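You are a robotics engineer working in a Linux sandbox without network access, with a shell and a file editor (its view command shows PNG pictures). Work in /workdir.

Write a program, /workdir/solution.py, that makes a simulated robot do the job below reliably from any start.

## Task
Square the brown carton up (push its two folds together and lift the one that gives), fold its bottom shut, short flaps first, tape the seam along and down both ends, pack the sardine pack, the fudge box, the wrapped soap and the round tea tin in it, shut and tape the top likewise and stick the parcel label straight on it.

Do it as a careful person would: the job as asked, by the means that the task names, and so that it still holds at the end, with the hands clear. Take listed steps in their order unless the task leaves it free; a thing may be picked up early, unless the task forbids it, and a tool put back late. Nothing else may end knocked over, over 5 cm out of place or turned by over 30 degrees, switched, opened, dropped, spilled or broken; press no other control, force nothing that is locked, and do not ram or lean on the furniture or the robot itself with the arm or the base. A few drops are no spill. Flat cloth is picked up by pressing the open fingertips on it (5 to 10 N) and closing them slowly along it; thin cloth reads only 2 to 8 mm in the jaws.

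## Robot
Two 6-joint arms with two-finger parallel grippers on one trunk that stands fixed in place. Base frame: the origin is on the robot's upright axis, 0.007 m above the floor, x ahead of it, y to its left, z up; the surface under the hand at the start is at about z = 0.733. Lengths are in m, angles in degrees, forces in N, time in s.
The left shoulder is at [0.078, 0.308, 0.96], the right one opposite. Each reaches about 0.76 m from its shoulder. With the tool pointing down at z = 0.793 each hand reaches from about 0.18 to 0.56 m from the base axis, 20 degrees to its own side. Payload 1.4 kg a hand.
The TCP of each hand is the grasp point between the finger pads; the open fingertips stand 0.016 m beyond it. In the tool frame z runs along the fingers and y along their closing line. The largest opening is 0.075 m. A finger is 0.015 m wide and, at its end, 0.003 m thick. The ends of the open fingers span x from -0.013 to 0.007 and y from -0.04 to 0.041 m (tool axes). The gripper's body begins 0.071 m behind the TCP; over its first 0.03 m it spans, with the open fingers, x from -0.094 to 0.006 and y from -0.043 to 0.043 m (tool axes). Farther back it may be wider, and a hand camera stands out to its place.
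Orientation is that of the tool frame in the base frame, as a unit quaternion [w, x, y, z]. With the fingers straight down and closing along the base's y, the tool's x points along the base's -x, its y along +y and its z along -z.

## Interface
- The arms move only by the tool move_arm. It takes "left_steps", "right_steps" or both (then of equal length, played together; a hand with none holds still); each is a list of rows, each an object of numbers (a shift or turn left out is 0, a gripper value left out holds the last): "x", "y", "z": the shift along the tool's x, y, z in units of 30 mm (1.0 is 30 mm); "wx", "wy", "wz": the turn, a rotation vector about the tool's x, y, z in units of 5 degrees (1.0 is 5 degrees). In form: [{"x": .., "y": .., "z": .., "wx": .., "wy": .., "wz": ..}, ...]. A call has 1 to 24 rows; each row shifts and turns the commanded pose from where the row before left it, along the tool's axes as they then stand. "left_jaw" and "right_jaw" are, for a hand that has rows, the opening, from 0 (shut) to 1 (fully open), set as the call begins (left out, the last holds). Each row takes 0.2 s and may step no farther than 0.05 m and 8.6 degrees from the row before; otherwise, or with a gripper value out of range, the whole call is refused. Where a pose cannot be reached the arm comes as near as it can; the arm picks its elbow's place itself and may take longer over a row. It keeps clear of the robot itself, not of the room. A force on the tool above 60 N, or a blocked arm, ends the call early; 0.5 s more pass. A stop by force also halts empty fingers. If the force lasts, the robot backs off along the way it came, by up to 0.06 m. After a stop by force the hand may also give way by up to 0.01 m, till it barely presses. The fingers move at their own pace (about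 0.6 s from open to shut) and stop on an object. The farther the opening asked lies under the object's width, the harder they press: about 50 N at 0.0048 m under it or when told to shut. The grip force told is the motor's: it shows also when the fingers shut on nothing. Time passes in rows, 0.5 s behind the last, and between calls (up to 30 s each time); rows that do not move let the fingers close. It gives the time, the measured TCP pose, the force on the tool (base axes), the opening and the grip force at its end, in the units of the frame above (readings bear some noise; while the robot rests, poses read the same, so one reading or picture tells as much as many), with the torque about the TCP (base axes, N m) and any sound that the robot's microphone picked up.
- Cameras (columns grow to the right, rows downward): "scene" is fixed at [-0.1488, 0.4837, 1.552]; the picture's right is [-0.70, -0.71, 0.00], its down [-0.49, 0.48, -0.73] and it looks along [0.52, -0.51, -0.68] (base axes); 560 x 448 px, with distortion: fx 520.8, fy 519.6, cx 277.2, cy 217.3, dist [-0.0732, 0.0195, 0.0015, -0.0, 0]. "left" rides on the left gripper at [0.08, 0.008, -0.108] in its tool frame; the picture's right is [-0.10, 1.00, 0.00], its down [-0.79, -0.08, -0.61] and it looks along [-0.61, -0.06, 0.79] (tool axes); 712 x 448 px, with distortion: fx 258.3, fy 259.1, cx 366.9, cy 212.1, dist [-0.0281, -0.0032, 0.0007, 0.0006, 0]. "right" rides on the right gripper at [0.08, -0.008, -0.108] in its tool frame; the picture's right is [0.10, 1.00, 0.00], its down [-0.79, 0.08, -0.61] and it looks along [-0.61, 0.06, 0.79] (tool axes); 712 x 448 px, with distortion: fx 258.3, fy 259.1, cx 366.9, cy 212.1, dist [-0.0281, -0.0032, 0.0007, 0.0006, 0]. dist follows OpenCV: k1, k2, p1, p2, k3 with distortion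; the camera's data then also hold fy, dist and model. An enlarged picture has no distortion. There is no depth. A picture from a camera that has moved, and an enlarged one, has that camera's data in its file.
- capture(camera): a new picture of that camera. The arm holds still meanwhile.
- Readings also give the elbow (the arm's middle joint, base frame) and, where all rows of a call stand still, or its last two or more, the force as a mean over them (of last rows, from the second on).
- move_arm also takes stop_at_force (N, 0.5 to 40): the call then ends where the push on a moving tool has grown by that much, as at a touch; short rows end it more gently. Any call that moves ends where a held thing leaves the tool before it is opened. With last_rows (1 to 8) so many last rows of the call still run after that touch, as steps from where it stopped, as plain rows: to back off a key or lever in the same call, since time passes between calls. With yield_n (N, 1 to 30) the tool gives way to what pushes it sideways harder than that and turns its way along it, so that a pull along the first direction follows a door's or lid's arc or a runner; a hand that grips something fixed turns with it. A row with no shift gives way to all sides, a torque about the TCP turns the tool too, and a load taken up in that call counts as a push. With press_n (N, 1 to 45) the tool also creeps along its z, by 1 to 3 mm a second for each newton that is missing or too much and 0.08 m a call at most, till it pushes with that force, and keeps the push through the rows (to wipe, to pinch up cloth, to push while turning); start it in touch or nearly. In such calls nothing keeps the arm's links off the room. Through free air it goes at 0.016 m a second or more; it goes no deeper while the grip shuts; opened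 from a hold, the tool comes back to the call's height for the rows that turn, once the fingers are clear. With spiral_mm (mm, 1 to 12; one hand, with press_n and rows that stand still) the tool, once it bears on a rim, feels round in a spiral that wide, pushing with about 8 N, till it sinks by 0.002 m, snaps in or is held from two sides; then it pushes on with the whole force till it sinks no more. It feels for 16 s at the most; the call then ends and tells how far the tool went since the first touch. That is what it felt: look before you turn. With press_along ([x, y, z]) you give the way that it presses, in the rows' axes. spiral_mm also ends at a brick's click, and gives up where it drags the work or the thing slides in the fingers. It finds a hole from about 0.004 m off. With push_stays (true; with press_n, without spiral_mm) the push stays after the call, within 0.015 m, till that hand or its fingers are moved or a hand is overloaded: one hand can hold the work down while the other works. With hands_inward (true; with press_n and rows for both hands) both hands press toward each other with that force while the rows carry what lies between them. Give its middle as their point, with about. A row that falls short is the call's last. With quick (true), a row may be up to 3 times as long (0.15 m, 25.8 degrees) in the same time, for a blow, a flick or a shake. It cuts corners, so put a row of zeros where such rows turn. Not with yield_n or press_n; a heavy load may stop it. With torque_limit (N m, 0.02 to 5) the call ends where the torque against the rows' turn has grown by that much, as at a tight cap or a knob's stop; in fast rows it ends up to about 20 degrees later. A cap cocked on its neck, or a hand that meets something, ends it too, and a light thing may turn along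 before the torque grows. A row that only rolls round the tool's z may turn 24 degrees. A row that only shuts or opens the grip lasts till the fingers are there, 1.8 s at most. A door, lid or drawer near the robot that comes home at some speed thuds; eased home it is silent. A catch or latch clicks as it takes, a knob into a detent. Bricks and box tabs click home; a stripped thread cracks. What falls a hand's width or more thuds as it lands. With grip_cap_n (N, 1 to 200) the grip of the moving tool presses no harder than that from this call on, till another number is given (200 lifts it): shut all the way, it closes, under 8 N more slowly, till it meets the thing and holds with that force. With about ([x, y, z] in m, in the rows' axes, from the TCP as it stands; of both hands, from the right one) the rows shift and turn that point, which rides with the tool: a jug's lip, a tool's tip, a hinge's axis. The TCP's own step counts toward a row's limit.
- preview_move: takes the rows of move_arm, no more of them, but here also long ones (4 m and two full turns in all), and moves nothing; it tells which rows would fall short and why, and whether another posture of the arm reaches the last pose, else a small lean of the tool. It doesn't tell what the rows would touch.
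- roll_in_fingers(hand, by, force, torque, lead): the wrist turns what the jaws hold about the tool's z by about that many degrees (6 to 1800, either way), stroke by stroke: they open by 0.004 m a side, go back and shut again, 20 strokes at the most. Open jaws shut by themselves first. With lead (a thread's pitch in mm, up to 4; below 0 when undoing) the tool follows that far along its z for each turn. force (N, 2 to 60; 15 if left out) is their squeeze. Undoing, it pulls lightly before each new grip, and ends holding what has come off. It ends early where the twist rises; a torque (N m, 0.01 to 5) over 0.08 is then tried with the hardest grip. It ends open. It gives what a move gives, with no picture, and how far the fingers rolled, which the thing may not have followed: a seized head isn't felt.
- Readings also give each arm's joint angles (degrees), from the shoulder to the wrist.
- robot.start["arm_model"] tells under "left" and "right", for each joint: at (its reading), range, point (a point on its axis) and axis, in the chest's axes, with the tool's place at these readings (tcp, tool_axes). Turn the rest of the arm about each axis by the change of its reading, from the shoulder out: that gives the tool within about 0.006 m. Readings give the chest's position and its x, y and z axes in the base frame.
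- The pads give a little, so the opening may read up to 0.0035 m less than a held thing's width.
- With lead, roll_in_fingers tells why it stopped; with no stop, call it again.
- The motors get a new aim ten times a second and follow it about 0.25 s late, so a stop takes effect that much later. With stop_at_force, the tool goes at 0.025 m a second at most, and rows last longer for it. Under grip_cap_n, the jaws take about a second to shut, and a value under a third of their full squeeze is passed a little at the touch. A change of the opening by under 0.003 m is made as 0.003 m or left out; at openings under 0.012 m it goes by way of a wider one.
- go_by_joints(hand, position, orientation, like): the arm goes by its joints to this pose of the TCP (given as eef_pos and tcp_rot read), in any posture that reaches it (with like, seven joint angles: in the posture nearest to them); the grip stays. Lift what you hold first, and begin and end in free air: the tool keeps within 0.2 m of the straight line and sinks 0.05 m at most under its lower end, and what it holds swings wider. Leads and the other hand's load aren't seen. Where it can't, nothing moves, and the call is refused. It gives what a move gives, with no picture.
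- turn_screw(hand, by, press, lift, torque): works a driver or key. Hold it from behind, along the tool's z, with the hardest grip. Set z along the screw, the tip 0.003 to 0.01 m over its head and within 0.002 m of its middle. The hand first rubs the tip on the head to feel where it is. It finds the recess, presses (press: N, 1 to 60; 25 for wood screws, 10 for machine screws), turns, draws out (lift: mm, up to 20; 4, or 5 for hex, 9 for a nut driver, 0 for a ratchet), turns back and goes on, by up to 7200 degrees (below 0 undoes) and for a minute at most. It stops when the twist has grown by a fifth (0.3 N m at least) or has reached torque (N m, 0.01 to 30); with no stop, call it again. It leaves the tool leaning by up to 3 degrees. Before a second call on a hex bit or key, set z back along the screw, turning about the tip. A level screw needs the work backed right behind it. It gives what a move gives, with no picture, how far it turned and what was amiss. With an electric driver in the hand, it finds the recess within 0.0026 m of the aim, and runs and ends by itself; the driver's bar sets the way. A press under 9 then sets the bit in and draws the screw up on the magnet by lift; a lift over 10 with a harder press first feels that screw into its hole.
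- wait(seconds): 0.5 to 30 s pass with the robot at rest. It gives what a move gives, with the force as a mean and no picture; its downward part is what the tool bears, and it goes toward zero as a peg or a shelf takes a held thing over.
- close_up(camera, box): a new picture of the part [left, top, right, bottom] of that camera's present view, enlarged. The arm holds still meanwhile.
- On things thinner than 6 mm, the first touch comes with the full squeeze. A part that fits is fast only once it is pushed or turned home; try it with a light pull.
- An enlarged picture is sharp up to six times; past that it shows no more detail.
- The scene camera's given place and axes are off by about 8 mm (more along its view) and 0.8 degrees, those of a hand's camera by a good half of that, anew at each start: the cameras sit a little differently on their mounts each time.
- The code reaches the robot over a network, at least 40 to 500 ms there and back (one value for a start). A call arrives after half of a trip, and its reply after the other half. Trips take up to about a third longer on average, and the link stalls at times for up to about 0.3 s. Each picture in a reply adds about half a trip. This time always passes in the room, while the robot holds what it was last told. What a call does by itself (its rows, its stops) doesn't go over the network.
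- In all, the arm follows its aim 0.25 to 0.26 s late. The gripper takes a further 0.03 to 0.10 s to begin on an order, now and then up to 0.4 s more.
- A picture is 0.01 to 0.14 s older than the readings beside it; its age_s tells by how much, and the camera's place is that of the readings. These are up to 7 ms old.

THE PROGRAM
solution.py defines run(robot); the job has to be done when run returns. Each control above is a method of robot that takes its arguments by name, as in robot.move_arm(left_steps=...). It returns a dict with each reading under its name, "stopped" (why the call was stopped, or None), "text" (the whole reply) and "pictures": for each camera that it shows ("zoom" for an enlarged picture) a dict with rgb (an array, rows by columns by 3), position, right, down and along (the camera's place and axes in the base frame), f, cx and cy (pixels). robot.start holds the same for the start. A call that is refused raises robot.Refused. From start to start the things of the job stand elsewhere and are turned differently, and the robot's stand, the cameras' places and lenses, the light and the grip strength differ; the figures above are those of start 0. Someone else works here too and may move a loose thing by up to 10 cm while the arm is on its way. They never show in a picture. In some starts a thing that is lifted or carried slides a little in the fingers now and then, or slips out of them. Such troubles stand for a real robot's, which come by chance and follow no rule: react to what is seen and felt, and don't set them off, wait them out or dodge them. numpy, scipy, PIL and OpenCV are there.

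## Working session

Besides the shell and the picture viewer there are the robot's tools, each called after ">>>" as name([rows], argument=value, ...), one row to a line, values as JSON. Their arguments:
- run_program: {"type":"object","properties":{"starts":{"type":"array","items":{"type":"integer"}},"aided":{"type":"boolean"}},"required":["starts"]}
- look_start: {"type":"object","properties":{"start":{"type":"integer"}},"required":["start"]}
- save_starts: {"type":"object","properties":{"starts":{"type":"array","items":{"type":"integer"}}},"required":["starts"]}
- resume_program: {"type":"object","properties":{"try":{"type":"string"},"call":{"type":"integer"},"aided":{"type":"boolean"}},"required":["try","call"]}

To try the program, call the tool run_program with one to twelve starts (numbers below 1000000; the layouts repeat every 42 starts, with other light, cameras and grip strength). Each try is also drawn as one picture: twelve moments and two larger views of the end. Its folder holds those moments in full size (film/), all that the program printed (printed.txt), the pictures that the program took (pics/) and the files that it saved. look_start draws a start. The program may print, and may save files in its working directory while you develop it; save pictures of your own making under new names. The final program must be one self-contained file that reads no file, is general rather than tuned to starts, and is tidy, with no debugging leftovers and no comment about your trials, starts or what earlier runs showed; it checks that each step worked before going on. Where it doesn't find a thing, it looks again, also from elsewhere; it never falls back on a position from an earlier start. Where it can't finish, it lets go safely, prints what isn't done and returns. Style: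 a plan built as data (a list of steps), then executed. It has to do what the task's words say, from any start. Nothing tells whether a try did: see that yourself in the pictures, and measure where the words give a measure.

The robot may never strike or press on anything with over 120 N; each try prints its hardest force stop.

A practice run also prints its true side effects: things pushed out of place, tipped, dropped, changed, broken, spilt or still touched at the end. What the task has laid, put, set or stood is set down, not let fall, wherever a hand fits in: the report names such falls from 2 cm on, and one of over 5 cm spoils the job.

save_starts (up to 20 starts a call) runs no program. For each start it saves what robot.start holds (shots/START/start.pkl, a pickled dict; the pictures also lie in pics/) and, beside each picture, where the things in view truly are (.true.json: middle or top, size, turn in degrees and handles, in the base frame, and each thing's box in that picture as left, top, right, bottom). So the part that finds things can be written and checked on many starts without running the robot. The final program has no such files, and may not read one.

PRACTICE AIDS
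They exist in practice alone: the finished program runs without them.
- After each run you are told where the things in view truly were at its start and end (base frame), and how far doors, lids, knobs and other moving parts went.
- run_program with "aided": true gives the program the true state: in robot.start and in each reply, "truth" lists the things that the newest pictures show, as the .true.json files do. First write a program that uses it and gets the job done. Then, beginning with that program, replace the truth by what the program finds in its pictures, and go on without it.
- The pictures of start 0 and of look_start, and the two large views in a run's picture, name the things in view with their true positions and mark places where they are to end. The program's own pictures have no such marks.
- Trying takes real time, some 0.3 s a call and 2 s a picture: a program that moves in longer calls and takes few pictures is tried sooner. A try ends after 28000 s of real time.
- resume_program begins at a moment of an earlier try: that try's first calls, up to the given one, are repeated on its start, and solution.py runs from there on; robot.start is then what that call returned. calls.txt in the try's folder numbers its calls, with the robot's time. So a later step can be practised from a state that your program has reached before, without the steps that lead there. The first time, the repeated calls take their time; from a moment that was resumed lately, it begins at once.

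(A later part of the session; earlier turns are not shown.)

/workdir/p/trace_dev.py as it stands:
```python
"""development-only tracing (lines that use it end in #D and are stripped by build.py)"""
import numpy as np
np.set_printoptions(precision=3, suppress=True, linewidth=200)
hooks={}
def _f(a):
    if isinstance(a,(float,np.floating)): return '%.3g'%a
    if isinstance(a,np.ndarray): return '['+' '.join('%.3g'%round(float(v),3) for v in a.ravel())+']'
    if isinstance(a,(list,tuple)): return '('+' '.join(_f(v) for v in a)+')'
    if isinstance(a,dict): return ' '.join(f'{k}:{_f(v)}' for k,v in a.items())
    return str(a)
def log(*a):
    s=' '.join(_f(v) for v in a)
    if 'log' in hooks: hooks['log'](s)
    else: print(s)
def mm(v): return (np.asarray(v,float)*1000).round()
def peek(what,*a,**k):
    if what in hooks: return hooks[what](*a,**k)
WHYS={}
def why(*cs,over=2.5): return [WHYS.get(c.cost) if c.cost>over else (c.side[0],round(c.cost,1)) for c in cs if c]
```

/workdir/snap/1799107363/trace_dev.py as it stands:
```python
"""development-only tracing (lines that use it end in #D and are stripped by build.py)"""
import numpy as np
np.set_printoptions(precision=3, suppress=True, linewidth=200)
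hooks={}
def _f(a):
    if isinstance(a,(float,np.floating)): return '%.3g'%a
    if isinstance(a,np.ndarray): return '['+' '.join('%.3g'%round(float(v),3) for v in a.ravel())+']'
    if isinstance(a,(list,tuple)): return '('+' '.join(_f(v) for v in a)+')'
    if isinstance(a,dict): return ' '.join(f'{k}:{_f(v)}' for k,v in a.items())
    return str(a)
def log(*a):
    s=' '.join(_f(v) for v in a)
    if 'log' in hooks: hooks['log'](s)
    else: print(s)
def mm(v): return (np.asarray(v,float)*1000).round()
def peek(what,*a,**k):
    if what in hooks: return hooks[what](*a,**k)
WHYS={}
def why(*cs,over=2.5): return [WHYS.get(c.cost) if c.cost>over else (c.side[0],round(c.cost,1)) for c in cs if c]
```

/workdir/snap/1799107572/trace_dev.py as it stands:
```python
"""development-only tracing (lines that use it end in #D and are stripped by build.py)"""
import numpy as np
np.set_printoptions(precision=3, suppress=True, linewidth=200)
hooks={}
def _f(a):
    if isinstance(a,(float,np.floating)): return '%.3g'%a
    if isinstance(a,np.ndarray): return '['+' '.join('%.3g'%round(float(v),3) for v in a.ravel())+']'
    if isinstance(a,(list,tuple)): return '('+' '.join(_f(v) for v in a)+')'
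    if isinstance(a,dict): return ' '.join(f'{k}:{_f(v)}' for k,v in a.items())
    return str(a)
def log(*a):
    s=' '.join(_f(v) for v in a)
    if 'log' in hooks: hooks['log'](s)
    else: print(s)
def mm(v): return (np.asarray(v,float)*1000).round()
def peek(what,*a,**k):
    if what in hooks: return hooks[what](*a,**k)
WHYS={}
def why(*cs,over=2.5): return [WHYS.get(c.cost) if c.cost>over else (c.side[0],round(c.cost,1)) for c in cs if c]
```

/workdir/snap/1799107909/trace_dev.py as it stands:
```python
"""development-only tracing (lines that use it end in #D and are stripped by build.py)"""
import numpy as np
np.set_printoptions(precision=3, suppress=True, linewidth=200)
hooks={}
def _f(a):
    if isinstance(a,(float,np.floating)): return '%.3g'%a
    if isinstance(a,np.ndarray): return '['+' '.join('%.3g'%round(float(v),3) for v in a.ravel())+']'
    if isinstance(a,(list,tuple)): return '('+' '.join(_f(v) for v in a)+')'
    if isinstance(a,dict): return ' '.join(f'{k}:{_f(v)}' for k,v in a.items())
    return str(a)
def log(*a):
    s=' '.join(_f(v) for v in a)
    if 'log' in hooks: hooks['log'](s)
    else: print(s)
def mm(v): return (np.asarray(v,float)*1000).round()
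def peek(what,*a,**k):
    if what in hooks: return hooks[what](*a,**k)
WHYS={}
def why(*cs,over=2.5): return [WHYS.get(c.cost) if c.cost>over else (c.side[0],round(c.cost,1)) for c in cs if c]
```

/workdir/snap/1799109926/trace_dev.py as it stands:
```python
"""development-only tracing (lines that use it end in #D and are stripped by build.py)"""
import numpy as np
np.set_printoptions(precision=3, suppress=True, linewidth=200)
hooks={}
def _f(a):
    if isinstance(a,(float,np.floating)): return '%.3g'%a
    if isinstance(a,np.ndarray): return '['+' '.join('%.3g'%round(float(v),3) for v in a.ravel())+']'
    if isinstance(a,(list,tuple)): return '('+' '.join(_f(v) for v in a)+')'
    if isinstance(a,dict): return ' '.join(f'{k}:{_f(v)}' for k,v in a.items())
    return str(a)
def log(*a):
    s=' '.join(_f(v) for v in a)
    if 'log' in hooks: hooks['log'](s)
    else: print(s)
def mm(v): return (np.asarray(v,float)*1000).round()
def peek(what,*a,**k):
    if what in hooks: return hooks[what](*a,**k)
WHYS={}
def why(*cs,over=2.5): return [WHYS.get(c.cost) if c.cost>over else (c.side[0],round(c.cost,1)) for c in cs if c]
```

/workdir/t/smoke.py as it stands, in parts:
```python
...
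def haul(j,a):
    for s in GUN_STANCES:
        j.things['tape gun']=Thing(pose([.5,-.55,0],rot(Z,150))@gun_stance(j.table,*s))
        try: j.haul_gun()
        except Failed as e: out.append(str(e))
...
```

```bash
cd /workdir; cat p/job.py; cat p/gunner.py
```

```text
from labeller import *

# ---------------------------------------------------------------- the plan

# A step also counts as failed if things lie so oddly that a reckoning has no answer.
MISHAPS = Failed, ArithmeticError, LookupError, TypeError, ValueError


class Job(Labeller):
    """Carries out the steps, and gets over mishaps."""

    def carefully(self, action, *arguments):
        """Do something that may fail without ending the job."""
        try:
            action(*arguments)
        except MISHAPS as failure:
            print(f"  And {failure}.")
            log("  AND" if isinstance(failure, Failed) else "CRASH", failure)  #D

    def set_down(self):
        """If the hands carry the carton, lower it onto the table."""
        carriers = [side for side in SIDES if self.load[side].weight and not self.load[side].name]
        if carriers:
            landed = resting(self.carton, self.table)
            down, self.things["carton"] = landed.pose @ inv(self.carton.pose), landed
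            self.load.update({side: Load() for side in carriers})
            self.move({side: down @ self.hand(side) for side in carriers}, 0.04, push=self.push)

    def draw_back(self, side):
        """Let go of all but what the hand is meant to carry, and raise it a little."""
        load = self.load[side] = self.load[side]._replace(point=TIP)
        if load.name in SQUEEZE and self.opening(side) < 0.012:
            fallen = stances(load.name, self.table)[0]._replace(form=load.thing.form)
            self.things[load.name] = fallen._replace(pose=ground(self.hand(side) @ load.thing.pose, 0) @ fallen.pose)
            self.load[side] = Load()
        self.ease(side)
        if not load.name and 0.001 < self.opening(side) < 0.07:
            self.grip(side, max(0.04, self.opening(side) + 0.015))
        self.move({side: self.drawn_back(side, self.hand(side), 0.05)}, 0.08)

    def recover(self):
        """After a mishap: free both hands, take them away, and see how the carton stands and where a fallen gun lies."""
        self.carefully(self.wait, 2)
        fallen = self.load["right"].weight and self.load["right"].name in ("tape gun", None) and self.opening("right") < 0.012
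        self.carefully(self.set_down)
        for side in sorted(SIDES, key=lambda side: not self.load[side].name):
            self.carefully(self.draw_back, side)
        if self.home:
            for side in SIDES + SIDES[:1]:
                self.carefully(self.step_back, side)
            self.carefully(self.find_carton)
        if fallen:
            self.carefully(self.find_gun)

    def put_away(self, side):
        """Set down what the hand still holds."""
        load = self.load[side]
        if load.name == "tape gun":
            self.return_gun(0)
        elif load.name == "label":
            self.lay_label(0)
        elif load.name:
            self.check_held(side)
            load = self.load[side]
            good = load.thing._replace(pose=ground(self.hand(side), self.table) @ load.grip @ load.thing.pose)
            self.put(side, self.setting_down(load.name, good))
        self.step_back(side)

    def carry_out(self, plan):
        """Gives the steps that could not be done."""
        n, failures = 0, [0] * len(plan)
        n = peek("start") or 0  #D
        while n < len(plan) and max(failures) < TRIES:
            step = plan[n]
            try:
                self.review()
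                for side in SIDES:
                    if self.load[side].name in GOODS:
                        self.put_away(side)
                step.action(self, failures[n], *step.arguments)
                self.wariness *= not failures[n]
                n += 1
                if peek("checkpoint", self, n, step.action.__name__): return []  #D
            except MISHAPS as failure:
                print(f"Could not {step.what}: {failure}.")
                if peek("failed", self, n, step.action.__name__, failure): return []  #D
                failures[n] += 1
                self.recover()
                n -= step.back * (failures[n] < TRIES)
        for side in SIDES if self.home else ():
            self.carefully(self.put_away, side)
        return plan[n:]


# A step is passed over if its result holds already. When it fails, the work goes on so many steps further back.
Step = namedtuple("Step", "what action arguments back", defaults=((), 0))
TRIES = 6

PLAN = [
    Step("find the things", Job.calibrate),
    Step("lay the tape gun clear of the flat carton", Job.clear_fold),
    Step("lay the flat carton handy", Job.lay_handy),
    Step("open the carton and stand it up", Job.open_up, back=2),
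    Step("square the carton", Job.square, back=1),
    Step("crease the short bottom flaps", Job.crease_short, ["bottom"]),
    Step("fold the short bottom flaps", Job.fold_short, ["bottom"], back=1),
    Step("fold the long bottom flaps", Job.fold_long, ["bottom"], back=1),
    Step("set the carton handy for taping", Job.set_for_taping, ["bottom"], back=1),
    Step("tape the bottom", Job.tape, ["bottom"], back=1),
    Step("put the tape gun back", Job.return_gun),
    Step("turn the carton over", Job.turn_over),
    *[Step(f"pack the {name}", Job.pack, [name]) for name in GOODS],
    Step("set the carton handy for folding", Job.set_handy),
    Step("crease the short top flaps", Job.crease_short, ["top"], back=1),
    Step("fold the short top flaps", Job.fold_short, ["top"], back=2),
    Step("fold the long top flaps", Job.fold_long, ["top"], back=3),
    Step("set the carton handy for taping", Job.set_for_taping, ["top"], back=1),
    Step("tape the top", Job.tape, ["top"], back=1),
    Step("put the tape gun back", Job.return_gun),
    Step("take the label", Job.take_label),
    Step("lay the label on the carton", Job.lay_label, back=1),
    Step("press the label down", Job.press_label),
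]


def run(robot):
    left = Job(robot).carry_out(PLAN)
    print("Not done: " + "; ".join(step.what for step in left) + "." if left else "The parcel is packed, taped and labelled.")
from turner import *

# ---------------------------------------------------------------- handling the tape gun

# A way to move the gun: tool poses on it, its width there, the squeeze, the height to carry it at,
# the stance in which to let it go and the one that it ends in.
Haul = namedtuple("Haul", "grips width squeeze rise let_go ends", defaults=[GUN_STANCES[0]] * 2)


def gun_grips(for_taping):
    """Tool poses on the gun's handle, and what each costs. For taping, the hand's camera has to be over the roll."""
    tilt, ahead = (grid(range(14, 30, 3), [1]) if for_taping else grid(range(-5, 36, 5), (1, -1))).T
    return pose(-0.004 * Z, rot(Y, -tilt) @ axes(-Z, ahead[:, None] * X)), ((tilt - 20) / (9 if for_taping else 40)) ** 2


def gun_hauls(gun):
    """The ways to handle a gun whose handle the upright hand cannot use, the best first.

    If it stands, it is taken by its roll and tipped over. On its wrong side, it is stood up. Else it is dragged: by its handle,
    with a hand that leans to reach farther and grips so lightly that the gun stays flat, or by its roller."""
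    if abs(gun.pose[2, 2]) < 0.5:
        tilt, way = grid(range(-60, 61, 15), (1, -1)).T
        roll, pitch = max(GUN_STANCES, key=lambda stance: gun_stance(0, *stance)[2, :3] @ gun.pose[2, :3])
        grips = pose(ROLL * [1, 1, 0], axes(-gun.pose[2, :3] * [1, 1, 0], y=way[:, None] * Z) @ rot(Y, tilt)) @ pose(-0.028 * Z)
        return [Haul(grips, 0.056, 200, 0.02, (roll / 2, pitch), (0, pitch))]
    yaw, tilt = grid((-20, 0, 20, 160, 180, 200), range(-44, 45, 22)).T
    by_roller = pose(R=rot(Z, yaw) @ axes(-Z * np.sign(gun.pose[2, 2]), y=Y) @ rot(Y, tilt)) @ pose(-0.006 * Z), 2 * ROLLER, 200, 0.003
    handle = gun_grips(False)[0]
    if gun.pose[2, 2] < 0:
        return [Haul(GUN_HOLD @ turn(X, 180) @ handle, 0.022, 200, 0.06, *[GUN_STANCES[2]] * 2), Haul(*by_roller, *[GUN_STANCES[1]] * 2)]
    leaning = np.concatenate([GUN_HOLD @ pose(0.002 * Z, rot(X, lean)) @ handle[:14] for lean in (-26, -18, 18, 26)])
    return [Haul(leaning, 0.028, 16, 0), Haul(*by_roller)]


class Gunner(Turner):
    """Moves the tape gun with the right hand, also from wherever it has fallen."""

    @property
    def gun(self):
        return self.things["tape gun"]

    def find_gun(self):
        self.things["tape gun"] = self.hunt("tape gun")

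    def gun_amiss(self):
        """How far the gun lies from its place, and by how much it is turned."""
        return gap(*(gun.pose @ pose(GUN_MIDDLE) for gun in (self.gun, self.home["tape gun"])))

    def gun_places(self, steps):
        """Level frames for the gun, shifted and turned about its roll from where it belongs, and what each costs for lack of room."""
        gun = self.home["tape gun"]
        roll = apply(gun.pose, ROLL)
        places = pose(roll + steps * [1, 1, 0], rot(Z, steps[:, 2])) @ pose(-roll)
        return places @ gun.pose @ GUN_HOLD, self.crowding(places, shape("tape gun", gun), self.solids("tape gun"), 0.03, 0.03)

    def gun_cost(self, errand):
        """What it costs to take the gun by its handle for an errand. That is of no use unless it lies on its proper side."""
        return self.pick_plan("right", errand)[0] if self.gun.pose[2, 2] > 0.5 else np.inf

    def haul_plan(self, haul, target):
        """The best way to bring the gun nearer to the target with this haul, the jaws' opening for it, and the gun's pose after it."""
        gun, others = self.gun, self.solids("tape gun")
        (here, there), pace = (np.r_[apply(P, ROLL)[:2], heading(P[:3, 0])] for P in (gun.pose, target)), np.array([0.05, 0.05, 20])
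        steps = there + pace * (np.round((here - there) / pace) + grid(range(-5, 3), range(-3, 4), range(-5, 6)))
        goals, rests, flat = (pose(steps * [1, 1, 0], rot(Z, steps[:, 2])) @ gun_stance(self.table, *stance) for stance in (haul.let_go, haul.ends, (0, 0)))
        costs = sum(gap(flat @ part, target @ part)[0] for part in (pose(), GUN_HOLD, pose(HANDLE))) / 0.15
        for poses in (blend(gun.pose, goals, 0.33), blend(gun.pose, goals, 0.67), rests):
            costs += 0.2 * self.crowding(poses @ inv(gun.pose), shape("tape gun", gun), others, 0.03, 0.06)
        n, k, lean = grid(np.argsort(costs)[:150], range(len(haul.grips)), (0, -14, 14)).astype(int).T
        first, opening = gun.pose @ haul.grips[k] @ turn(X, lean), min(OPEN, haul.width + 0.03)
        last = goals[n] @ haul.grips[k] @ turn(X, lean * (haul.squeeze < 50))
        carried = [first, *(pose(haul.rise * Z) @ blend(first, last, part) for part in (0, 0.5, 1)), last, last @ pose(-0.07 * Z)]
        stages = [Stage(pose(0.05 * Z) @ first @ pose(-0.025 * Z), opening, self.solids())] + [Stage(poses, opening, others) for poses in carried]
        awkward = np.abs(lean) / 14 + 1 + first[:, 2, 2] + 20 * np.maximum(0, np.abs(first[:, 2, 1]) - 0.55)
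        choice = self.choose("right", stages, np.sqrt(3 * (costs[n] - costs.min())) + awkward)
        return choice, opening, rests[n[choice.index]]

    def haul_gun(self, target):
        """Bring the gun one step nearer to lying at the target."""
        gun = self.gun
        plans = [(*self.haul_plan(haul, target), haul) for haul in gun_hauls(gun)]
        choice, opening, rest, haul = min(plans, key=lambda plan: max(plan[0].cost, 1.5 * FAIR))
        log("   haul", haul.width, haul.let_go, why(choice), mm(apply(rest, ROLL)), heading(rest[:3, 0]), mm(apply(target, ROLL)), choice.poses[1][2, 1])  #D
        self.make_way(choice)
        self.come_to([choice], [opening])
        if self.close_look("right", "tape gun"):
            self.seize("right", "tape gun", self.gun.pose @ inv(gun.pose) @ choice.poses[1], haul.width, haul.squeeze)
            self.load["right"] = Load(weight=GUN_WEIGHT * (haul.rise > 0.01), middle=apply(inv(choice.poses[1]) @ gun.pose, GUN_MIDDLE))
            self.move({"right": choice.poses[2:5]}, 0.07 if haul.rise else 0.04)
            self.creep({"right": choice.poses[5]}, 0.004, 1 if haul.rise else 3, 6, speed=GENTLY)
            log("   hauled", mm(self.opening("right")), mm(self.lag("right")), self.effort("right").round())  #D
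            self.release("right", opening)
            self.things["tape gun"] = Thing(rest)
            self.move({"right": choice.poses[6]}, GENTLY, grip_cap_n=200)
            self.lookout("right", apply(rest, GUN_MIDDLE), 0.4, -1)
            self.close_look("right", "tape gun")

    def move_gun(self, errand):
        """Lay the gun at one of the errand's goals. Haul it while it lies so that its handle is of no use."""
        target = errand.goals[errand.costs.argmin()] @ inv(GUN_HOLD)
        for _ in range(5):
            if self.gun_cost(errand) < 2 * FAIR:
                break
            self.haul_gun(target)
            if astray("tape gun", self.gun, Thing(target)) < 0.035 and self.gun.pose[2, 2] > 0.5:
                return
        self.put(self.take(errand, ["right"]), errand)
        self.close_look("right", "tape gun")

    def clear_fold(self, attempt):
        """Lay the gun aside, if it alone keeps the right hand from the flat carton's fold."""
        if lying(self.carton) and angle(self.carton, "corner") < 14:
            hemmed, free = (self.fold_push("right", self.carton, (FLAT, 25, 60, 88), but=[*GOODS, *more]) for more in ([], ["tape gun"]))
            log("   clear fold", hemmed.cost, free.cost)  #D
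            if free.cost < FAIR and hemmed.cost > free.cost + FAIR:
                steps = grid(np.arange(-0.14, 0.05, 0.02), np.arange(-0.16, 0, 0.02), range(-10, 31, 10))
                goals, costs = self.gun_places(steps)
                guns = goals @ inv(GUN_HOLD)
                costs += np.linalg.norm(steps / [0.15, 0.15, 90], axis=1) + self.crowding(
                    guns, shape("tape gun", Thing(pose())), [Solid(ground(self.carton.pose, self.table) @ SLAB_MIDDLE, SLAB + [0.04, 0, 0.1])], 0.06, 9)
                best = np.argsort(costs)[:40]
                self.move_gun(Errand("tape gun", *gun_grips(False), goals[best], costs[best] - costs.min()))
                self.step_back()

    def take_gun(self, errand):
        """Take the gun for an errand. If the wrist cannot do so where it lies, lay it more handily first."""
        for most in (FAIR, DOABLE, DOABLE):
            if self.gun_cost(errand) < most:
                break
            steps = grid(np.arange(-0.12, 0.05, 0.02), np.arange(0, 0.13, 0.02), range(-10, 51, 10))
            goals, costs = self.gun_places(steps)
            costs += self.rate("right", [Stage(goals @ errand.grips[errand.prefer.argmin()], OPEN, self.solids("tape gun"))], stay=0)
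            costs += np.linalg.norm(steps / [0.15, 0.15, 90], axis=1)
            best = np.argsort(costs)[:20]
            self.move_gun(Errand("tape gun", *gun_grips(False), goals[best], costs[best] - costs.min()))
        self.take(errand, ["right"])

    def return_gun(self, attempt):
        """Lay the gun back where it belongs; by way of another grip, if the wrist cannot do so with this one."""
        steps = grid(np.arange(-0.12, 0.05, 0.01), np.arange(-0.02, 0.13, 0.01), range(-15, 51, 5))
        goals, costs = self.gun_places(steps)
        amiss = np.linalg.norm(steps / [0.028, 0.028, 17], axis=1)
        near = Errand("tape gun", *gun_grips(False), goals, costs - costs.min() + np.minimum(amiss, 1) ** 2 + 2 * (amiss > 1) + 0.1 * amiss)
        if self.load["right"].name:
            self.check_held("right")
            self.put("right", near)
            self.close_look("right", "tape gun")
        for again in (True, True, False):
            far, turned = self.gun_amiss()
            log("   gun is off by", mm(far), turned)  #D
            if far < 0.035 and turned < 21:
                return
            if again:
                self.move_gun(near._replace(goals=goals[amiss < 1], costs=amiss[amiss < 1] ** 2))
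        raise Failed("the tape gun is not back in its place")
```

```bash
cd /workdir/t; sed -i 's/try: j.haul_gun()/try: j.haul_gun(j.home["tape gun"].pose)/' smoke.py; time OPENBLAS_NUM_THREADS=1 python3 smoke.py 2>&1 | tail -20
```

```text
clear_fold ok; lay_handy ok; open_up ok; square ok; crease_short ok; fold_short ok; fold_long ok; set_for_taping ok; tape: the tape did not stick all along; return_gun ok; turn_over ok; 
 pack CRASH ['pack:93', 'look_inside:27'] 'NoneType' object is not subscriptable
; set_handy ok; take_label: the jaws shut on something thicker than the label; 
 lay_label CRASH ['lay_label:91', 'label_way:16'] 'NoneType' object has no attribute 'pose'
; 
 press_label CRASH ['press_label:124', 'refit:103', 'fit:165'] object of type 'NoneType' has no len()
; the jaws missed the tape gun; the jaws missed the tape gun; the jaws missed the tape gun; haul ok
real	0m43.650s
user	0m41.194s
sys	0m2.362s
```

```bash
cd /workdir; cat p/planner.py; cat g.sh; grep -n "FAIL\|STEP" runs/108_start30/log.txt | cut -c1-200
```

```text
from rig import *

# ---------------------------------------------------------------- planning moves

# One moment of a move: a pose for each candidate, the jaws' opening, the solids to keep off,
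# those that the fingertips may touch, balls that cover what is held, and the other arm's joints.
Stage = namedtuple("Stage", "poses opening solids touched held other", defaults=((), np.zeros((0, 4)), None))
Choice = namedtuple("Choice", "cost side poses index")

# A hand's tips, the corners of its body and its camera.
HAND_ENDS = np.vstack([[*TIP, 0], hand_parts(0)[2], hand_parts(0)[4][-1]])


def tool_turns():
    """An even spread of tool orientations, from level to straight down."""
    n = np.arange(160) + 0.5
    z = 0.05 - 1.05 * n / len(n)
    ways = np.c_[np.sqrt(1 - z * z) * np.cos(2.39996 * n), np.sqrt(1 - z * z) * np.sin(2.39996 * n), z]
    return (axes(ways, X)[:, None] @ rot(Z, np.arange(0, 360, 20))).reshape(-1, 3, 3)


ANY_TURN = tool_turns()


def tip_at(point, R):
    """Tool poses that put the fingertips at the point."""
    return pose(point - R @ TIP, R)


def balls_round(solids, frame):
    """Balls that roughly cover solids, in the given frame."""
    balls = []
    for solid in moved(inv(frame), solids):
        r = max(min(solid.half), 0.008)
        inside = np.maximum(np.array(solid.half) - r, 0) * (1 if solid.sides == 4 else 0.8)
        centres = grid(*[np.linspace(-h, h, int(2 * h / (r + 0.025)) + 2) if h > 0.005 else [0] for h in inside])
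        balls.append(np.c_[apply(solid.pose, centres), np.full(len(centres), r)])
    return np.concatenate(balls)


def viewpoints(side, target, distances, elevations):
    """Tool poses whose camera sees the target just beyond the fingertips."""
    far, around, down, roll = grid(distances, range(0, 360, 15), elevations, range(0, 360, 20)).T
    looking = rot(Z, around) @ rot(Y, down + 90)
    return pose(target - far[:, None] * looking[:, :, 2], looking @ rot(Z, roll) @ rot(X, -18)) @ inv(MOUNT[side])


def stacked(stages):
    return np.array(np.broadcast_arrays(*[np.reshape(stage.poses, (-1, 4, 4)) for stage in stages]))


def cheapest(choices):
    return min(choices, key=lambda choice: choice[0])


class Planner(Rig):
    """Knows where the things are, and finds postures and ways that keep off them."""

    def __init__(self, robot):
        super().__init__(robot)
        self.table, self.things = 0.74, {}

    def solids(self, *but):
        return [solid for name, thing in self.things.items() if name not in but for solid in shape(name, thing)]

    def cramp(self, side, Q, stage, room=None):
        """How much each ball of the arm lacks of its clearance at each joint vector: 0 for nothing, 1 at a touch.

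        The robot keeps clear of itself by its readings, so there has to be room by those, too."""
        hand = np.vstack(hand_parts(stage.opening) + [stage.held])
        (centres, radii), as_read = self.arms[side].balls(Q, hand), AS_READ[side].balls(Q - self.arms[side].offsets, hand)[0]
        behind = np.ones(len(radii))
        behind[:len(hand)] = np.r_[TIP[2] - hand[:len(hand) - len(stage.held), 2], np.full(len(stage.held), 0.009)]
        want = np.clip(0.3 * behind, 0.004, 0.022) if room is None else np.full(len(radii), room)
        firm = (behind > 0.01) | (room is not None)
        lack = np.maximum(1 - (centres[..., 2] - radii - self.table - 1.5 * (room or 0)) / want, 0) * firm
        lack = np.maximum(lack, 1.2 - (off_trunk(as_read, radii) - 0.4 * (room or 0) - self.wariness) / 0.024)
        flat = centres.reshape(-1, len(radii), 3)
        middles = flat.mean(0)
        sweep = np.linalg.norm(flat - middles, axis=2).max(0) + radii + want
        for solids, counted in ((stage.solids, True), (stage.touched, firm)):
            for solid in solids:
                near = np.flatnonzero((distance(middles, solid) < sweep) & counted)
                if len(near):
                    lack[..., near] = np.maximum(lack[..., near], 1 - (distance(centres[..., near, :], solid) - radii[near]) / want[near])
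        big = np.flatnonzero((radii > 0.0075) | (behind < 0.005))
        own = big[big < len(hand)]
        upper = carry(self.arms[side].frames(Q)[1], np.outer([0, 0.06, 0.12, 0.18], [0, 0, 1, 0]))
        for others, size in ((upper, 0.045), (SHOULDER[side] + POLE, 0.062)):
            apart = np.linalg.norm(centres[..., own, None, :] - others[..., None, :, :], axis=-1).min(-1) - radii[own] - size
            lack[..., own] = np.maximum(lack[..., own], 1.5 - (apart - self.wariness) / 0.03)
        if stage.other is not None:
            other = OTHER[side]
            theirs = np.vstack(hand_parts(self.opening(other)) + [self.load[other].balls])
            for mine, arm, q in ((centres, self.arms[other], stage.other), (as_read, AS_READ[other], stage.other - self.arms[other].offsets)):
                others, sizes = arm.balls(q, theirs)
                mine, others = mine[..., big, :], np.vstack([others, SHOULDER[other] + POLE])
                reach, sizes = (r + 0.008 * (r > 0.033) for r in (radii[big], np.r_[sizes, [0.056] * len(POLE)]))
                apart = np.sqrt(np.maximum((mine ** 2).sum(-1)[..., None] + (others ** 2).sum(-1) - 2 * mine @ others.T, 0))
                lack[..., big] = np.maximum(lack[..., big], 1 - ((apart - sizes).min(-1) - reach - self.wariness) / (0.03 + min(room or 0, 0.03)))
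        return lack

    def rate(self, side, stages, prefer=0.0, stay=0.01, slack=np.inf):
        """What each candidate costs in reach and clearance; those that cannot come within slack of the best get no cost."""
        Q, margin = self.arms[side].inverse(stacked(stages))
        margin = np.minimum(margin, 84 - np.degrees(np.abs(Q[..., 4]))).min(0)
        cost = prefer + 2 * np.maximum(0, 1 - margin / 20) ** 2 + (12 - margin) * (margin < 2) + stay * ((Q[0] - self.aim[side]) ** 2).sum(-1)
        cost = cost + 10 * (np.abs(np.diff(Q, axis=0)) > 2.2).any((0, 2))
        order, total = np.argsort(cost), np.full(len(cost), np.inf)
        for first in range(0, min(len(order), 1500), 150):
            batch = order[first:first + 150]
            if first and cost[batch[0]] > min(total.min() + slack, cost.min() + 10):
                break
            lack = np.array([self.cramp(side, q[batch], stage).max(-1) for q, stage in zip(Q, stages)])
            total[batch] = cost[batch] + 4 * lack.max(0) ** 2
            if total[batch].min() == total.min():  #D
                n = total[batch].argmin()  #D
                self.why = (side, round(total.min(), 2), "margin", round(margin[batch[n]]), "lack", lack[:, n].round(1), "q", np.degrees(Q[0, batch[n]]).round())  #D
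        return total

    def choose(self, side, stages, prefer=0.0, stay=0.01):
        """The candidate that is best within reach and clear of things at all stages."""
        total = self.rate(side, stages, prefer, stay, -0.2)
        WHYS[total.min()] = self.why  #D
        return Choice(total.min(), side, stacked(stages)[:, total.argmin()], total.argmin())

    def route(self, side, goal, stage):
        """Joint vectors, a row apart, along a smooth way to the goal that keeps off everything. A heavy load is kept low."""
        start, chance = self.aim[side], np.random.default_rng(int(10 * self.reply["time"]))

        def ways(bows, count):
            u = (0.5 - 0.5 * np.cos(np.linspace(0, math.pi, count)))[:, None]
            return start + u * (goal - start) + np.hstack([9 * u * (1 - u) ** 3, 16 * (u - u * u) ** 2, 9 * u ** 3 * (1 - u)]) @ bows

        ends = self.cramp(side, np.array([start, goal]), stage, 0.03)
        ends = np.maximum(ends, np.minimum(0.3, ends.max(1, keepdims=True)))
        places = self.arms[side].forward(np.array([start, goal]))[:, :3, 3]

        def costs(bows):
            Q = ways(bows, 26)[:, 1:-1]
            passed = self.arms[side].forward(Q)[..., None, :3, 3] - places
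            away, lofty = np.linalg.norm(passed, axis=-1), np.maximum(passed[..., 2].min(-1) - 0.06, 0).max(-1) * (self.load[side].weight > 2)
            lack = np.maximum(self.cramp(side, Q, stage, 0.03) - (ends * np.clip(1.1 - away[..., None] / 0.15, 0, 1)).max(-2), 0).max(-1)
            low = np.minimum(np.maximum(self.arms[side].limits()[0] + 0.1, [-3, -1.3, -1.2, -3, -1.3, -3]), np.minimum(start, goal))
            high = np.maximum(np.minimum(self.arms[side].limits()[1] - 0.1, [3, 3, 3, 3, 1.3, 3]), np.maximum(start, goal))
            beyond = np.maximum(0, np.maximum(low - Q, Q - high)).sum((1, 2))
            beyond += 10 * np.maximum(0, min(0.06, outreach(start), outreach(goal)) - outreach(Q)).sum(1)
            length = np.linalg.norm(np.diff(Q, axis=1) * [1, 1, 1, 0.5, 0.5, 0.3], axis=2).sum(1)
            return 5 * (lack ** 2).sum(1) + 20 * beyond + 3 * lofty, length, lack.max(1)

        raised = np.array([[0, -0.3, 0, 0.3, 0, 0], [0, 0, -0.3, 0.3, 0, 0], [0, -0.3, -0.1, 0, 0, 0], [0, -0.3, 0.15, 0, 0, 0]])
        bows = np.concatenate([np.zeros((1, 3, 6))] + [raised[:, None] * np.array(shares)[:, None] * size for size in (0.4, 1, 1.8)
                                                       for shares in ((1, 0, 0), (0, 0, 1), (0.8, 0, 0.8))])
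        for width in (0.3, 0.2, 0.4, 0.15, 0.3, 0.1, 0.15, 0.07, 0.05, 0.03):
            harm, length, worst = costs(bows)
            order = np.argsort(harm + length)
            best = bows[order[0]]
            if harm[order[0]] < 0.1:
                break
            noise = chance.normal(size=(50, 3, 6)) * width * chance.uniform(0.1, 1, (50, 3, 1))
            bows = np.concatenate([bows[order[:5]], bows[order[np.arange(50) % 5]] * chance.uniform(0.8, 1.1, (50, 1, 1)) + noise])
        if harm[order[0]] > 0.3:  #D
            log("   route", side, "harm", harm[order[0]], "worst", worst[order[0]], "ends", ends, "length", length[order[0]])  #D
        if worst[order[0]] > 0.9:
            raise Failed(f"the {side} arm has no free way")
        Q = ways(best, 100)
        far, turned = gap(self.arms[side].forward(Q[:-1]), self.arms[side].forward(Q[1:]))
        rows = np.r_[0, np.cumsum(np.max([far / 0.04, turned / 7, np.abs(np.diff(Q, axis=0)).max(1) / 0.17], 0))]
        at = np.linspace(0, rows[-1], int(rows[-1]) + 2)[1:]
        return np.transpose([np.interp(np.r_[at[:-1], rows[-1] - min(0.3, 0.3 * rows[-1]), rows[-1]], rows, column) for column in Q.T])

    def go(self, side, goal, opening=None, but=()):
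        """Take a hand through free air to a pose."""
        widest = max(self.opening(side), opening or 0)
        stage = Stage(goal, widest, self.solids(*but), (), self.load[side].balls, self.joints(OTHER[side]))
        self.bias[side] = np.zeros(6)
        self.play({side: self.route(side, self.arms[side].inverse(goal)[0], stage)}, jaws=None if opening is None else {side: opening})
        if not self.load[side].weight:
            self.learn_friction(side)

    def drawn_back(self, side, start, up):
        """A pose this much higher that the hand can go straight to."""
        steps = np.c_[grid((-0.06, -0.03, 0, 0.03, 0.06), (-0.06, -0.03, 0, 0.03, 0.06)), np.full(25, up)]
        stages = [Stage(pose(share * steps) @ start, self.opening(side), (), self.solids(), self.load[side].balls, self.joints(OTHER[side]))
                  for share in (0.3, 0.6, 1)]
        return self.choose(side, stages, 5 * np.hypot(*steps[:, :2].T)).poses[-1]

    def nearness(self, side, Q, points):
        """How near the arm comes to the points, at one joint vector or many."""
        return KDTree(points).query(self.arms[side].balls(Q, HAND_ENDS)[0])[0].min(-1)

    def lookout(self, side, target, far=0.42, aside=0.3, keep_off=None):
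        """Take a hand out of the other's way, and away from any points given, to where its camera sees the target."""
        poses = viewpoints(side, target, far * np.array([0.7, 0.85, 1, 1.15, 1.3]), (35, 45, 55, 65, 75))
        eyes = (poses @ MOUNT[side])[:, :3, 3] - target
        prefer = (30 * (np.linalg.norm(eyes, axis=1) - far) ** 2 + 4 * (unit(eyes)[:, 2] - 0.75) ** 2
                  + 60 * np.maximum(0, aside - SIGN[side] * (poses[:, 1, 3] - target[1])) ** 2
                  + 200 * np.maximum(0, self.table + 0.24 - poses[:, 2, 3]) ** 2 + 200 * np.maximum(0, 0.15 - poses[:, 0, 3]) ** 2)
        Q, margin = self.arms[side].inverse(poses)
        fair = margin > min(0, margin.max() - 5)
        poses, prefer = poses[fair], prefer[fair]
        parts = self.arms[side].balls(Q[fair], hand_parts(0)[3])[0] - target
        prefer += np.maximum(0, 1 - np.linalg.norm(np.cross(parts, unit(self.scene["position"] - target)), axis=2) / 0.2).mean(1) * 3
        if keep_off is not None:
            prefer += (np.maximum(0, 0.2 - self.nearness(side, Q[fair], keep_off)) / 0.04) ** 2
        stage = Stage(poses, OPEN, self.solids(), (), self.load[side].balls, self.joints(OTHER[side]))
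        self.go(side, self.choose(side, [stage], prefer, 0.03).poses[0])
#!/bin/bash
# g.sh RUN START FROM TO : log lines of these calls
awk -v a=$3 -v b=$4 '$1>=a && $1<=b' /workdir/runs/$1_start$2/log.txt | sed 's/  */ /g' | cut -c1-${W:-200}
11:45 STEP 1 calibrate | sim 88 wall 169 cpu 26
51:146 STEP 2 lay_handy | sim 256 wall 300 cpu 33
82:241 STEP 3 open_up | sim 410 wall 473 cpu 44
94:282 STEP 4 square | sim 505 wall 612 cpu 59
104:327 STEP 5 crease_short | sim 576 wall 705 cpu 73
121:365 STEP 6 fold_short | sim 630 wall 778 cpu 81
144:457 STEP 7 fold_long | sim 775 wall 1018 cpu 99
153:490 STEP 8 set_for_taping | sim 821 wall 1076 cpu 105
224:616 STEP 9 tape | sim 991 wall 1349 cpu 116
232:633 STEP 10 return_gun | sim 1013 wall 1388 cpu 118
245:673 STEP 11 turn_over | sim 1066 wall 1463 cpu 131
250:684 FAILED pack a pose was out of reach (pack:82 take:116 make_way:114 lookout:207 go:177 play:165)
273:754 STEP 12 pack | sim 1202 wall 1614 cpu 153
294:801 STEP 13 pack | sim 1266 wall 1696 cpu 161
315:849 STEP 14 pack | sim 1329 wall 1771 cpu 168
337:895 STEP 15 pack | sim 1392 wall 1852 cpu 175
345:926 STEP 16 set_handy | sim 1437 wall 1908 cpu 183
359:970 STEP 17 crease_short | sim 1508 wall 1998 cpu 195
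376:1010 STEP 18 fold_short | sim 1562 wall 2064 cpu 202
399:1101 STEP 19 fold_long | sim 1696 wall 2274 cpu 217
407:1132 STEP 20 set_for_taping | sim 1738 wall 2321 cpu 223
512:1301 STEP 21 tape | sim 1963 wall 2702 cpu 232
519:1319 STEP 22 return_gun | sim 1988 wall 2740 cpu 236
525:1341 STEP 23 take_label | sim 2016 wall 2775 cpu 237
532:1380 STEP 24 lay_label | sim 2065 wall 2856 cpu 239
537:1455 STEP 25 press_label | sim 2172 wall 2954 cpu 241
```

```bash
cd /workdir; W=260 ./g.sh 108 30 926 970; grep -n "" runs/108_start30/read.txt | sed -n 940,950p | cut -c1-330; cat p/closer.py
```

```text
926 seen carton 0.81/0.81 432 [410 -199 51] yaw 115 roll 0 pitch 0 c 90 top [1 0 -2 0] bot [90 90 90 90] ERR [3 -0 -4] -0.5 [-0 1 0 -2 -1 0 -0 0 -0]
926 STEP 16 set_handy | sim 1437 wall 1908 cpu 183
932 seen carton 0.81/0.81 432 [410 -199 51] yaw 115 roll 0 pitch 0 c 90 top [1 0 -2 -0] bot [90 90 90 90] ERR [4 -0 -4] -0.5 [-0 1 0 -2 -1 0 -0 0 -0]
932 crease ((right 3.72 margin 15 lack [0 0 0 0 0.9 0 0] q [34 21 -8 67 -0 8]))
938 seen carton 0.78/0.78 449 [409 -200 51] yaw 116 roll 0 pitch 0 c 90 top [0 1 -1 0] bot [90 90 90 90] ERR [2 -2 -4] -0.1 [-0 0 1 -1 -1 0 -0 0 -0]
942 call move_arm None (the right forearm leant on something, up to 5 N)
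943 call move_arm None (the right forearm leant on something, up to 12 N)
944 call wait None (the right forearm leant on something, up to 13 N)
945 ([-4 -2 -8] [2 -2 -0]) TRUE [406 -201 56] yaw 117 roll 0 pitch 0 c 90 top [54 0 -0 2] bot [90 90 90 90]
946 call move_arm None (the right forearm leant on something, up to 13 N)
952 seen carton 0.80/0.80 467 [408 -203 51] yaw 117 roll -1 pitch 1 c 90 top [31 2 -1 1] bot [90 90 90 90] ERR [4 -1 -4] -0.3 [-0 2 2 -1 -1 0 -0 0 -0]
952 crease ((right 3.13 margin 13 lack [0 0 0 0.5 0.8 0.1 0] q [-5 25 -14 71 7 -31]))
957 seen carton 0.80/0.80 553 [407 -204 51] yaw 117 roll -1 pitch 0 c 90 top [30 2 -0 2] bot [90 90 90 90] ERR [3 -2 -4] -0.2 [-0 1 1 -0 0 0 -0 0 -0]
963 ([-1 0 -2] [2 0 -1]) TRUE [403 -199 55] yaw 116 roll 0 pitch 0 c 90 top [29 0 56 1] bot [90 90 90 90]
970 seen carton 0.84/0.84 503 [409 -203 50] yaw 117 roll 0 pitch 0 c 90 top [31 2 30 1] bot [90 90 90 90] ERR [4 -3 -5] -0.6 [-0 2 2 0 -1 0 -0 0 -0]
970 STEP 17 crease_short | sim 1508 wall 1998 cpu 195
from former import *

# ---------------------------------------------------------------- folding the flaps shut

# What it usually takes at a fingertip to fold a flap, and the most that is tried.
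SHORT_FORCES, LONG_FORCES = (3.5, 9), (6.5, 14)

# A long flap keeps the short ones down when it is half shut. Two that are no more than ajar can be pressed shut with one open hand.
HALF_SHUT, AJAR = 50, 40

# The middle of the fingers' slanting backs, in the tool frame.
BACKS = np.array([-0.048, 0, -0.0235])


def spring_back(most):
    """The angle at which a flap comes to rest after it was folded this far."""
    return 0.66 * (most - 12)


def seam_frame(carton):
    """A level frame in the middle of the upper end's shut face, with x along the seam towards the robot's left."""
    along = unit(carton.pose[:3, 0] * [1, 1, 0])
    middle = np.mean([carton_plates(carton)[wall].pose[:3, 3] for wall in WALLS], 0) + (HEIGHT + CARD) / 2 * Z
    return pose(middle, axes(Z, along * np.sign(along @ [-0.5, 0.87, 0])))


def touching(plate, points, turns):
    """Tool poses with the shut tips at points on a plate, backed off till the hand just touches it; and by how far."""
    balls, poses = np.vstack(hand_parts(0)), tip_at(apply(plate.pose, points), turns)
    local = carry(inv(plate.pose) @ poses, balls)
    over = (np.abs(local[..., 0]) < plate.half[0] + 0.004) & (np.abs(local[..., 2]) < plate.half[2] + 0.006)
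    back = np.where(over, plate.half[1] + balls[:, 3] - local[..., 1], 0).max(-1)
    return pose(back[..., None] * plate.pose[:3, 1]) @ poses, back


class Closer(Former):
    """Folds an end of the carton shut."""

    def stroke(self, side, hinge, cartons, turns, spots, prefer, others, swept=()):
        """The best way for a hand to come to a flap and push it through the carton's states, while the other arm takes these postures.

        Of the turns, one is picked for the stroke's second half, and then another to begin with."""
        plates = [carton_plates(carton) for carton in cartons]
        flaps, solids, count = [P.pop(hinge) for P in plates], self.solids("carton"), len(cartons)
        plates[-1].update(enumerate(swept))

        def stages_for(numbers, runs, spots):
            poses, backs = zip(*[touching(flaps[n], spots, R) for n, R in zip(numbers, runs)])
            stages = [Stage(P, 0, solids, list(plates[n].values()), other=others[n]) for n, P in zip(numbers, poses)]
            return stages, (np.array(backs) ** 2).mean(0) / 0.015 ** 2

        stages, cost = stages_for(range(count // 2 + 1, count), [turns] * count, spots)
        best = self.choose(side, stages, prefer + cost).index
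        swing = logm(turns[best].T @ turns)
        near = np.flatnonzero((np.linalg.norm(swing, axis=1) < 1) & (spots == spots[best]).all(1))
        shares = np.clip(1.2 - 1.2 * np.arange(count) / (count // 2 + 1), 0, 1)
        stages, cost = stages_for(range(count), [turns[best] @ expm(share * swing[near]) for share in shares], spots[best])
        outward = flaps[0].pose[:3, 1]
        coming = [Stage(pose(0.03 * outward + 0.05 * Z) @ stages[0].poses, 0, solids + shape("carton", cartons[0]), other=others[0]),
                  stages[0]._replace(poses=pose(0.015 * outward) @ stages[0].poses)]
        return self.choose(side, coming + stages, 0.5 * (prefer[near] + prefer[best]) + cost + (swing[near] ** 2).sum(1))

    def short_strokes(self, carton, end, most):
        """The hands push the short flaps towards each other at their middles, which leaves the carton square and in place."""
        along, plates = seam_frame(carton)[:3, 0], carton_plates(carton)
        hinges = [(wall, end) for wall in sorted(SHORT, key=lambda wall: -plates[wall].pose[:3, 3] @ along)]
        cartons = [bent(carton, dict(zip(hinges, pair))) for pair in np.linspace([angle(carton, hinge) for hinge in hinges], most, 9)]
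        choices, others, spots = [], [None] * 9, np.tile((0.06 - FLAP / 2) * Z, (len(ANY_TURN), 1))
        for side, hinge in zip(SIDES, hinges):
            choices.append(self.stroke(side, hinge, cartons, ANY_TURN, spots, np.zeros(len(spots)), others))
            others = self.arms[side].inverse(choices[-1].poses[2:])[0]
        return hinges, cartons, choices

    def bridge(self, carton, hinge, others):
        """The right hand's way to hold both short flaps down with its fingers' slanting backs, while the left one bends a long flap."""
        S = seam_frame(carton)
        aside = -carton_plates(carton)[hinge[0]].pose[:3, 1]
        lean, twist, off = grid(range(-12, 13, 4), range(-20, 21, 4), (0.014, 0.02, 0.026, 0.032, 0.038)).T
        turns = S[:3, :3] @ rot(Z, 180 + twist) @ rot(X, lean) @ rot(Y, 225)
        down = pose(S[:3, 3] + off[:, None] * aside - 0.001 * Z - turns @ BACKS, turns)
        held = carton_plates(bent(carton, {hinge: HALF_SHUT}))
        stages = [Stage(P, 0, self.solids("carton"), [held[wall, hinge[1]] for wall in LONG], other=q) for q in others for P in (pose(0.1 * Z) @ down, down)]
        return self.choose("right", stages, (twist / 30) ** 2 + (lean / 25) ** 2)

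    def long_bend(self, carton, hinge, waiting=None):
        """How the left hand bends a long flap in its jaws, which doesn't shove the carton as a push would; and the carton then.

        The right hand holds the short flaps down, unless it is waiting in the given posture on the other long flap."""
        carton = bent(carton, {(wall, hinge[1]): 90 for wall in SHORT})
        cartons = [bent(carton, {hinge: a}) for a in (*np.linspace(angle(carton, hinge), HALF_SHUT, 3), HALF_SHUT + 21)]
        if flap_angles(carton, LONG, hinge[1]).max() > 20:
            pinch = self.pinch_for("left", hinge, cartons, [waiting] * 5, slip_out=True)
            return ([], carton) if angle(carton, hinge) > (AJAR if pinch.cost > DOABLE else HALF_SHUT + 15) else ([pinch], cartons[-1])
        waiting = self.arms["right"].inverse(self.bridge(carton, hinge, [None]).poses[1])[0]
        pinch = self.pinch_for("left", hinge, cartons, [waiting] * 4, slip_out=True)
        return [pinch, self.bridge(carton, hinge, self.arms["left"].inverse(pinch.poses[[1, 3]])[0])], cartons[-1]

    def long_stroke(self, carton, hinge, other=None):
        """The right tip's way to shut a bent long flap, leaving room for the other one to follow; and the carton's states."""
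        cartons, along = [bent(carton, {hinge: a}) for a in np.linspace(angle(carton, hinge), 91, 3)], seam_frame(carton)[:3, 0]
        turns, off = np.tile(ANY_TURN, (3, 1, 1)), np.repeat([0.01, -0.015, -0.04], len(ANY_TURN))
        spots = np.outer(off * np.sign(carton_plates(carton)[hinge].pose[:3, 0] @ along), X) + (0.064 - FLAP / 2) * Z
        prefer, facing = 8 * np.maximum(0, 0.4 - turns[:, :, 2] @ along) ** 2 + ((off + 0.02) / 0.05) ** 2, (LONG[hinge[0] == LONG[0]], hinge[1])
        swept = [carton_plates(bent(carton, {facing: a}))[facing] for a in (35, 55, 75) if a > angle(carton, facing)]
        return self.stroke("right", hinge, cartons, turns, spots, prefer, [other, None, None], swept), cartons

    def long_cost(self, carton, hinges):
        """What it costs to fold the long flaps in this order. One that is bent already should come first.

        Else the far one should: folded last, it catches on the left hand, which drags an empty carton along."""
        drags = carton_plates(carton)[hinges[0][0]].pose[0, 1] < 0 and not self.packed
        cost, waiting = max(0, angle(carton, hinges[1]) - angle(carton, hinges[0]) - 5) / 2 + 4 * drags, None
        for hinge in hinges:
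            choices, carton = self.long_bend(carton, hinge, waiting)
            stroke, (*_, carton) = self.long_stroke(carton, hinge)
            cost, waiting = cost + sum(choice.cost for choice in choices + [stroke]), self.arms["right"].inverse(stroke.poses[-1])[0]
        return cost

    def push_flaps(self, hinges, cartons, ways):
        """Take the hands along their ways, a pose for each state of the carton, and push as hard as their flaps need.

        Short flaps wedge between the long ones if the carton isn't quite square; they square it when the push is taken off."""
        hinges, short = dict(zip(ways, hinges)), hinges[0][0] in SHORT
        force, most = SHORT_FORCES if short else LONG_FORCES
        for n, carton in enumerate(cartons[1:], 1):
            inward = {side: -carton_plates(carton)[hinge].pose[:3, 1] for side, hinge in hinges.items()}
            for _ in range(5):
                self.creep({side: way[n] for side, way in ways.items()}, 0.005, 2, 6, inward, speed=0.06, push={side: force * inward[side] for side in ways})
                behind = np.mean([self.lag(side) @ inward[side] for side in ways])
                log("     push", n, force, [(mm(self.lag(k)), self.effort(k).round()) for k in ways])  #D
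                force = np.clip(force + 200 * behind, 2, most)
                if short and behind > 0.004:
                    self.ease(*ways)
                if behind < (0.003 if carton is cartons[-1] else 0.008):
                    rest = {hinge: max(spring_back(angle(carton, hinge)), angle(self.carton, hinge)) for hinge in hinges.values()}
                    self.things["carton"] = bent(self.carton, rest)
                    break
            if n % 2 == (len(cartons) - 1) % 2:  #D
                self.shoot("scene", corners(shape("carton", carton)))  #D
                peek("truth", ([round(angle(carton, h)) for h in hinges.values()]))  #D
            if behind > 0.015:
                self.move({side: way[n::-1] for side, way in ways.items()})
                raise Failed("a flap does not give")

    def crease_short(self, attempt, end):
        """Bend the short flaps in between the long ones, held in the jaws: a push on them would shove or flatten the carton."""
        for hinge in ((wall, end) for wall in SHORT):
            carton = self.watch()
            if angle(carton, hinge) < 24:
                cartons = [bent(carton, {hinge: a}) for a in (angle(carton, hinge), 25, 42, 57, 33)]
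                choice = cheapest(self.pinch_for(side, hinge, cartons) for side in SIDES)
                log("   crease", why(choice))  #D
                self.make_way(choice)
                self.pinch(carton, [choice])
                self.creep({choice.side: choice.poses[2:5]}, 0.003, 2, 4, speed=0.07, push={choice.side: -Z})
                self.wait(2)
                self.shoot("scene")  #D
                peek("truth", (mm(self.lag(choice.side)), self.effort(choice.side).round()))  #D
                self.move({choice.side: choice.poses[5]}, 0.07)
                self.things["carton"] = cartons[-1]
                self.let_go([choice])
        if flap_angles(self.watch(), SHORT, end).min() < 22:
            raise Failed("a short flap did not stay bent")

    def fold_short(self, attempt, end):
        """Fold the short flaps in, and on beyond shut, so that they spring back as little as may be."""
        carton = self.watch()
        if flap_angles(carton, SHORT, end).min() < 62:
            hinges, cartons, choices = self.short_strokes(carton, end, 132 if end == "bottom" else 116)
            log("   short", why(*choices))  #D
            self.come_to(choices)
            self.check_still(carton)
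            self.move({c.side: c.poses[1] for c in choices})
            self.creep({c.side: c.poses[2] for c in choices}, 0.003, 2, 4, speed=0.06)
            self.push_flaps(hinges, cartons, {c.side: c.poses[2:] for c in choices})
            self.wait(2)
            back = [n for n, c in enumerate(cartons, 2) if angle(c, hinges[0]) > 90][::-1]
            self.move({c.side: [*c.poses[back], self.drawn_back(c.side, c.poses[back[-1]], 0.11)] for c in choices})
            self.step_back()
            if flap_angles(self.watch(), SHORT, end).min() < 60 - 3 * attempt:
                raise Failed("the short flaps sprang back too far")

    def let_rise(self, hinge):
        """Take the right tip off a long flap, along the way on which that springs back."""
        rise = np.array([(0.002, 0.017), (0.009, 0.033), (0.02, 0.05)]) @ [carton_plates(self.carton)[hinge[0]].pose[:3, 1], Z]
        self.bias["right"] = np.zeros(6)
        self.move({"right": self.hand("right")}, rest=1)
        self.move({"right": pose(rise) @ self.hand("right")}, 0.06)
        self.things["carton"] = bent(self.carton, {hinge: spring_back(90)})
        self.move({"right": self.drawn_back("right", self.hand("right"), 0.04)})

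    def shut_long(self, hinge, held):
        """Fold a long flap, and leave the right tip on it. That tip may be holding the other one down at first."""
        carton = self.carton
        choices, after = self.long_bend(carton, hinge, held and self.joints("right"))
        log("   long", hinge, why(*choices))  #D
        if choices:
            pinch = choices[0]
            if not held:
                self.make_way(pinch)
            self.pinch(carton, [pinch])
            for bridge in choices[1:]:
                self.come_to([bridge])
                self.creep({"right": bridge.poses[1]}, 0.003, 3, 5, speed=0.07, push={"right": -2 * Z})
                self.creep({"left": pinch.poses[2:4]}, 0.004, 2, 5, speed=0.05, push={"left": -5 * Z})
                self.move({"right": bridge.poses[0]})
            self.creep({"left": pinch.poses[2 * len(choices):5]}, 0.004, 2, 5, speed=0.05, push={"left": -5 * Z})
            self.shoot("scene", corners(shape("carton", carton)))  #D
            peek("truth", ("bent", mm(self.opening("left")), mm(self.lag("left")), self.effort("left").round()))  #D
            self.things["carton"] = after
        if held:
            self.let_rise(held)
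        if angle(self.watch(free=()), hinge) < angle(after, hinge) - 14:
            raise Failed("a long flap did not bend")
        stroke, cartons = self.long_stroke(self.carton, hinge, self.joints("left"))
        self.come_to([stroke])
        self.move({"right": stroke.poses[1]})
        self.creep({"right": stroke.poses[2]}, 0.003, 2, 4, speed=0.06)
        if choices:
            self.move({"right": stroke.poses[2]}, rest=1, push={"right": -7 * Z})
            self.release("left", LOOSE)
            self.move({"left": self.hand("left") @ inv(pinch.poses[-2]) @ pinch.poses[-1]})
        self.push_flaps([hinge], cartons, {"right": stroke.poses[2:]})
        self.move({"right": stroke.poses[-1]}, rest=4, push={"right": -9 * Z})
        self.things["carton"] = cartons[-1]._replace(pose=self.watch(cartons[-1], free=()).pose)

    def fold_long(self, attempt, end):
        """Fold the long flaps over the short ones."""
        carton = self.watch()
        if flap_angles(carton, LONG, end).min() < AJAR:
            first, second = min(([(wall, end) for wall in walls] for walls in (LONG, LONG[::-1])), key=lambda hinges: self.long_cost(carton, hinges))
            self.shut_long(first, None)
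            self.shut_long(second, first)
            self.let_rise(second)
            self.step_back()
            if flap_angles(self.watch(), LONG, end).min() < AJAR:
                raise Failed("the long flaps sprang back too far")
```

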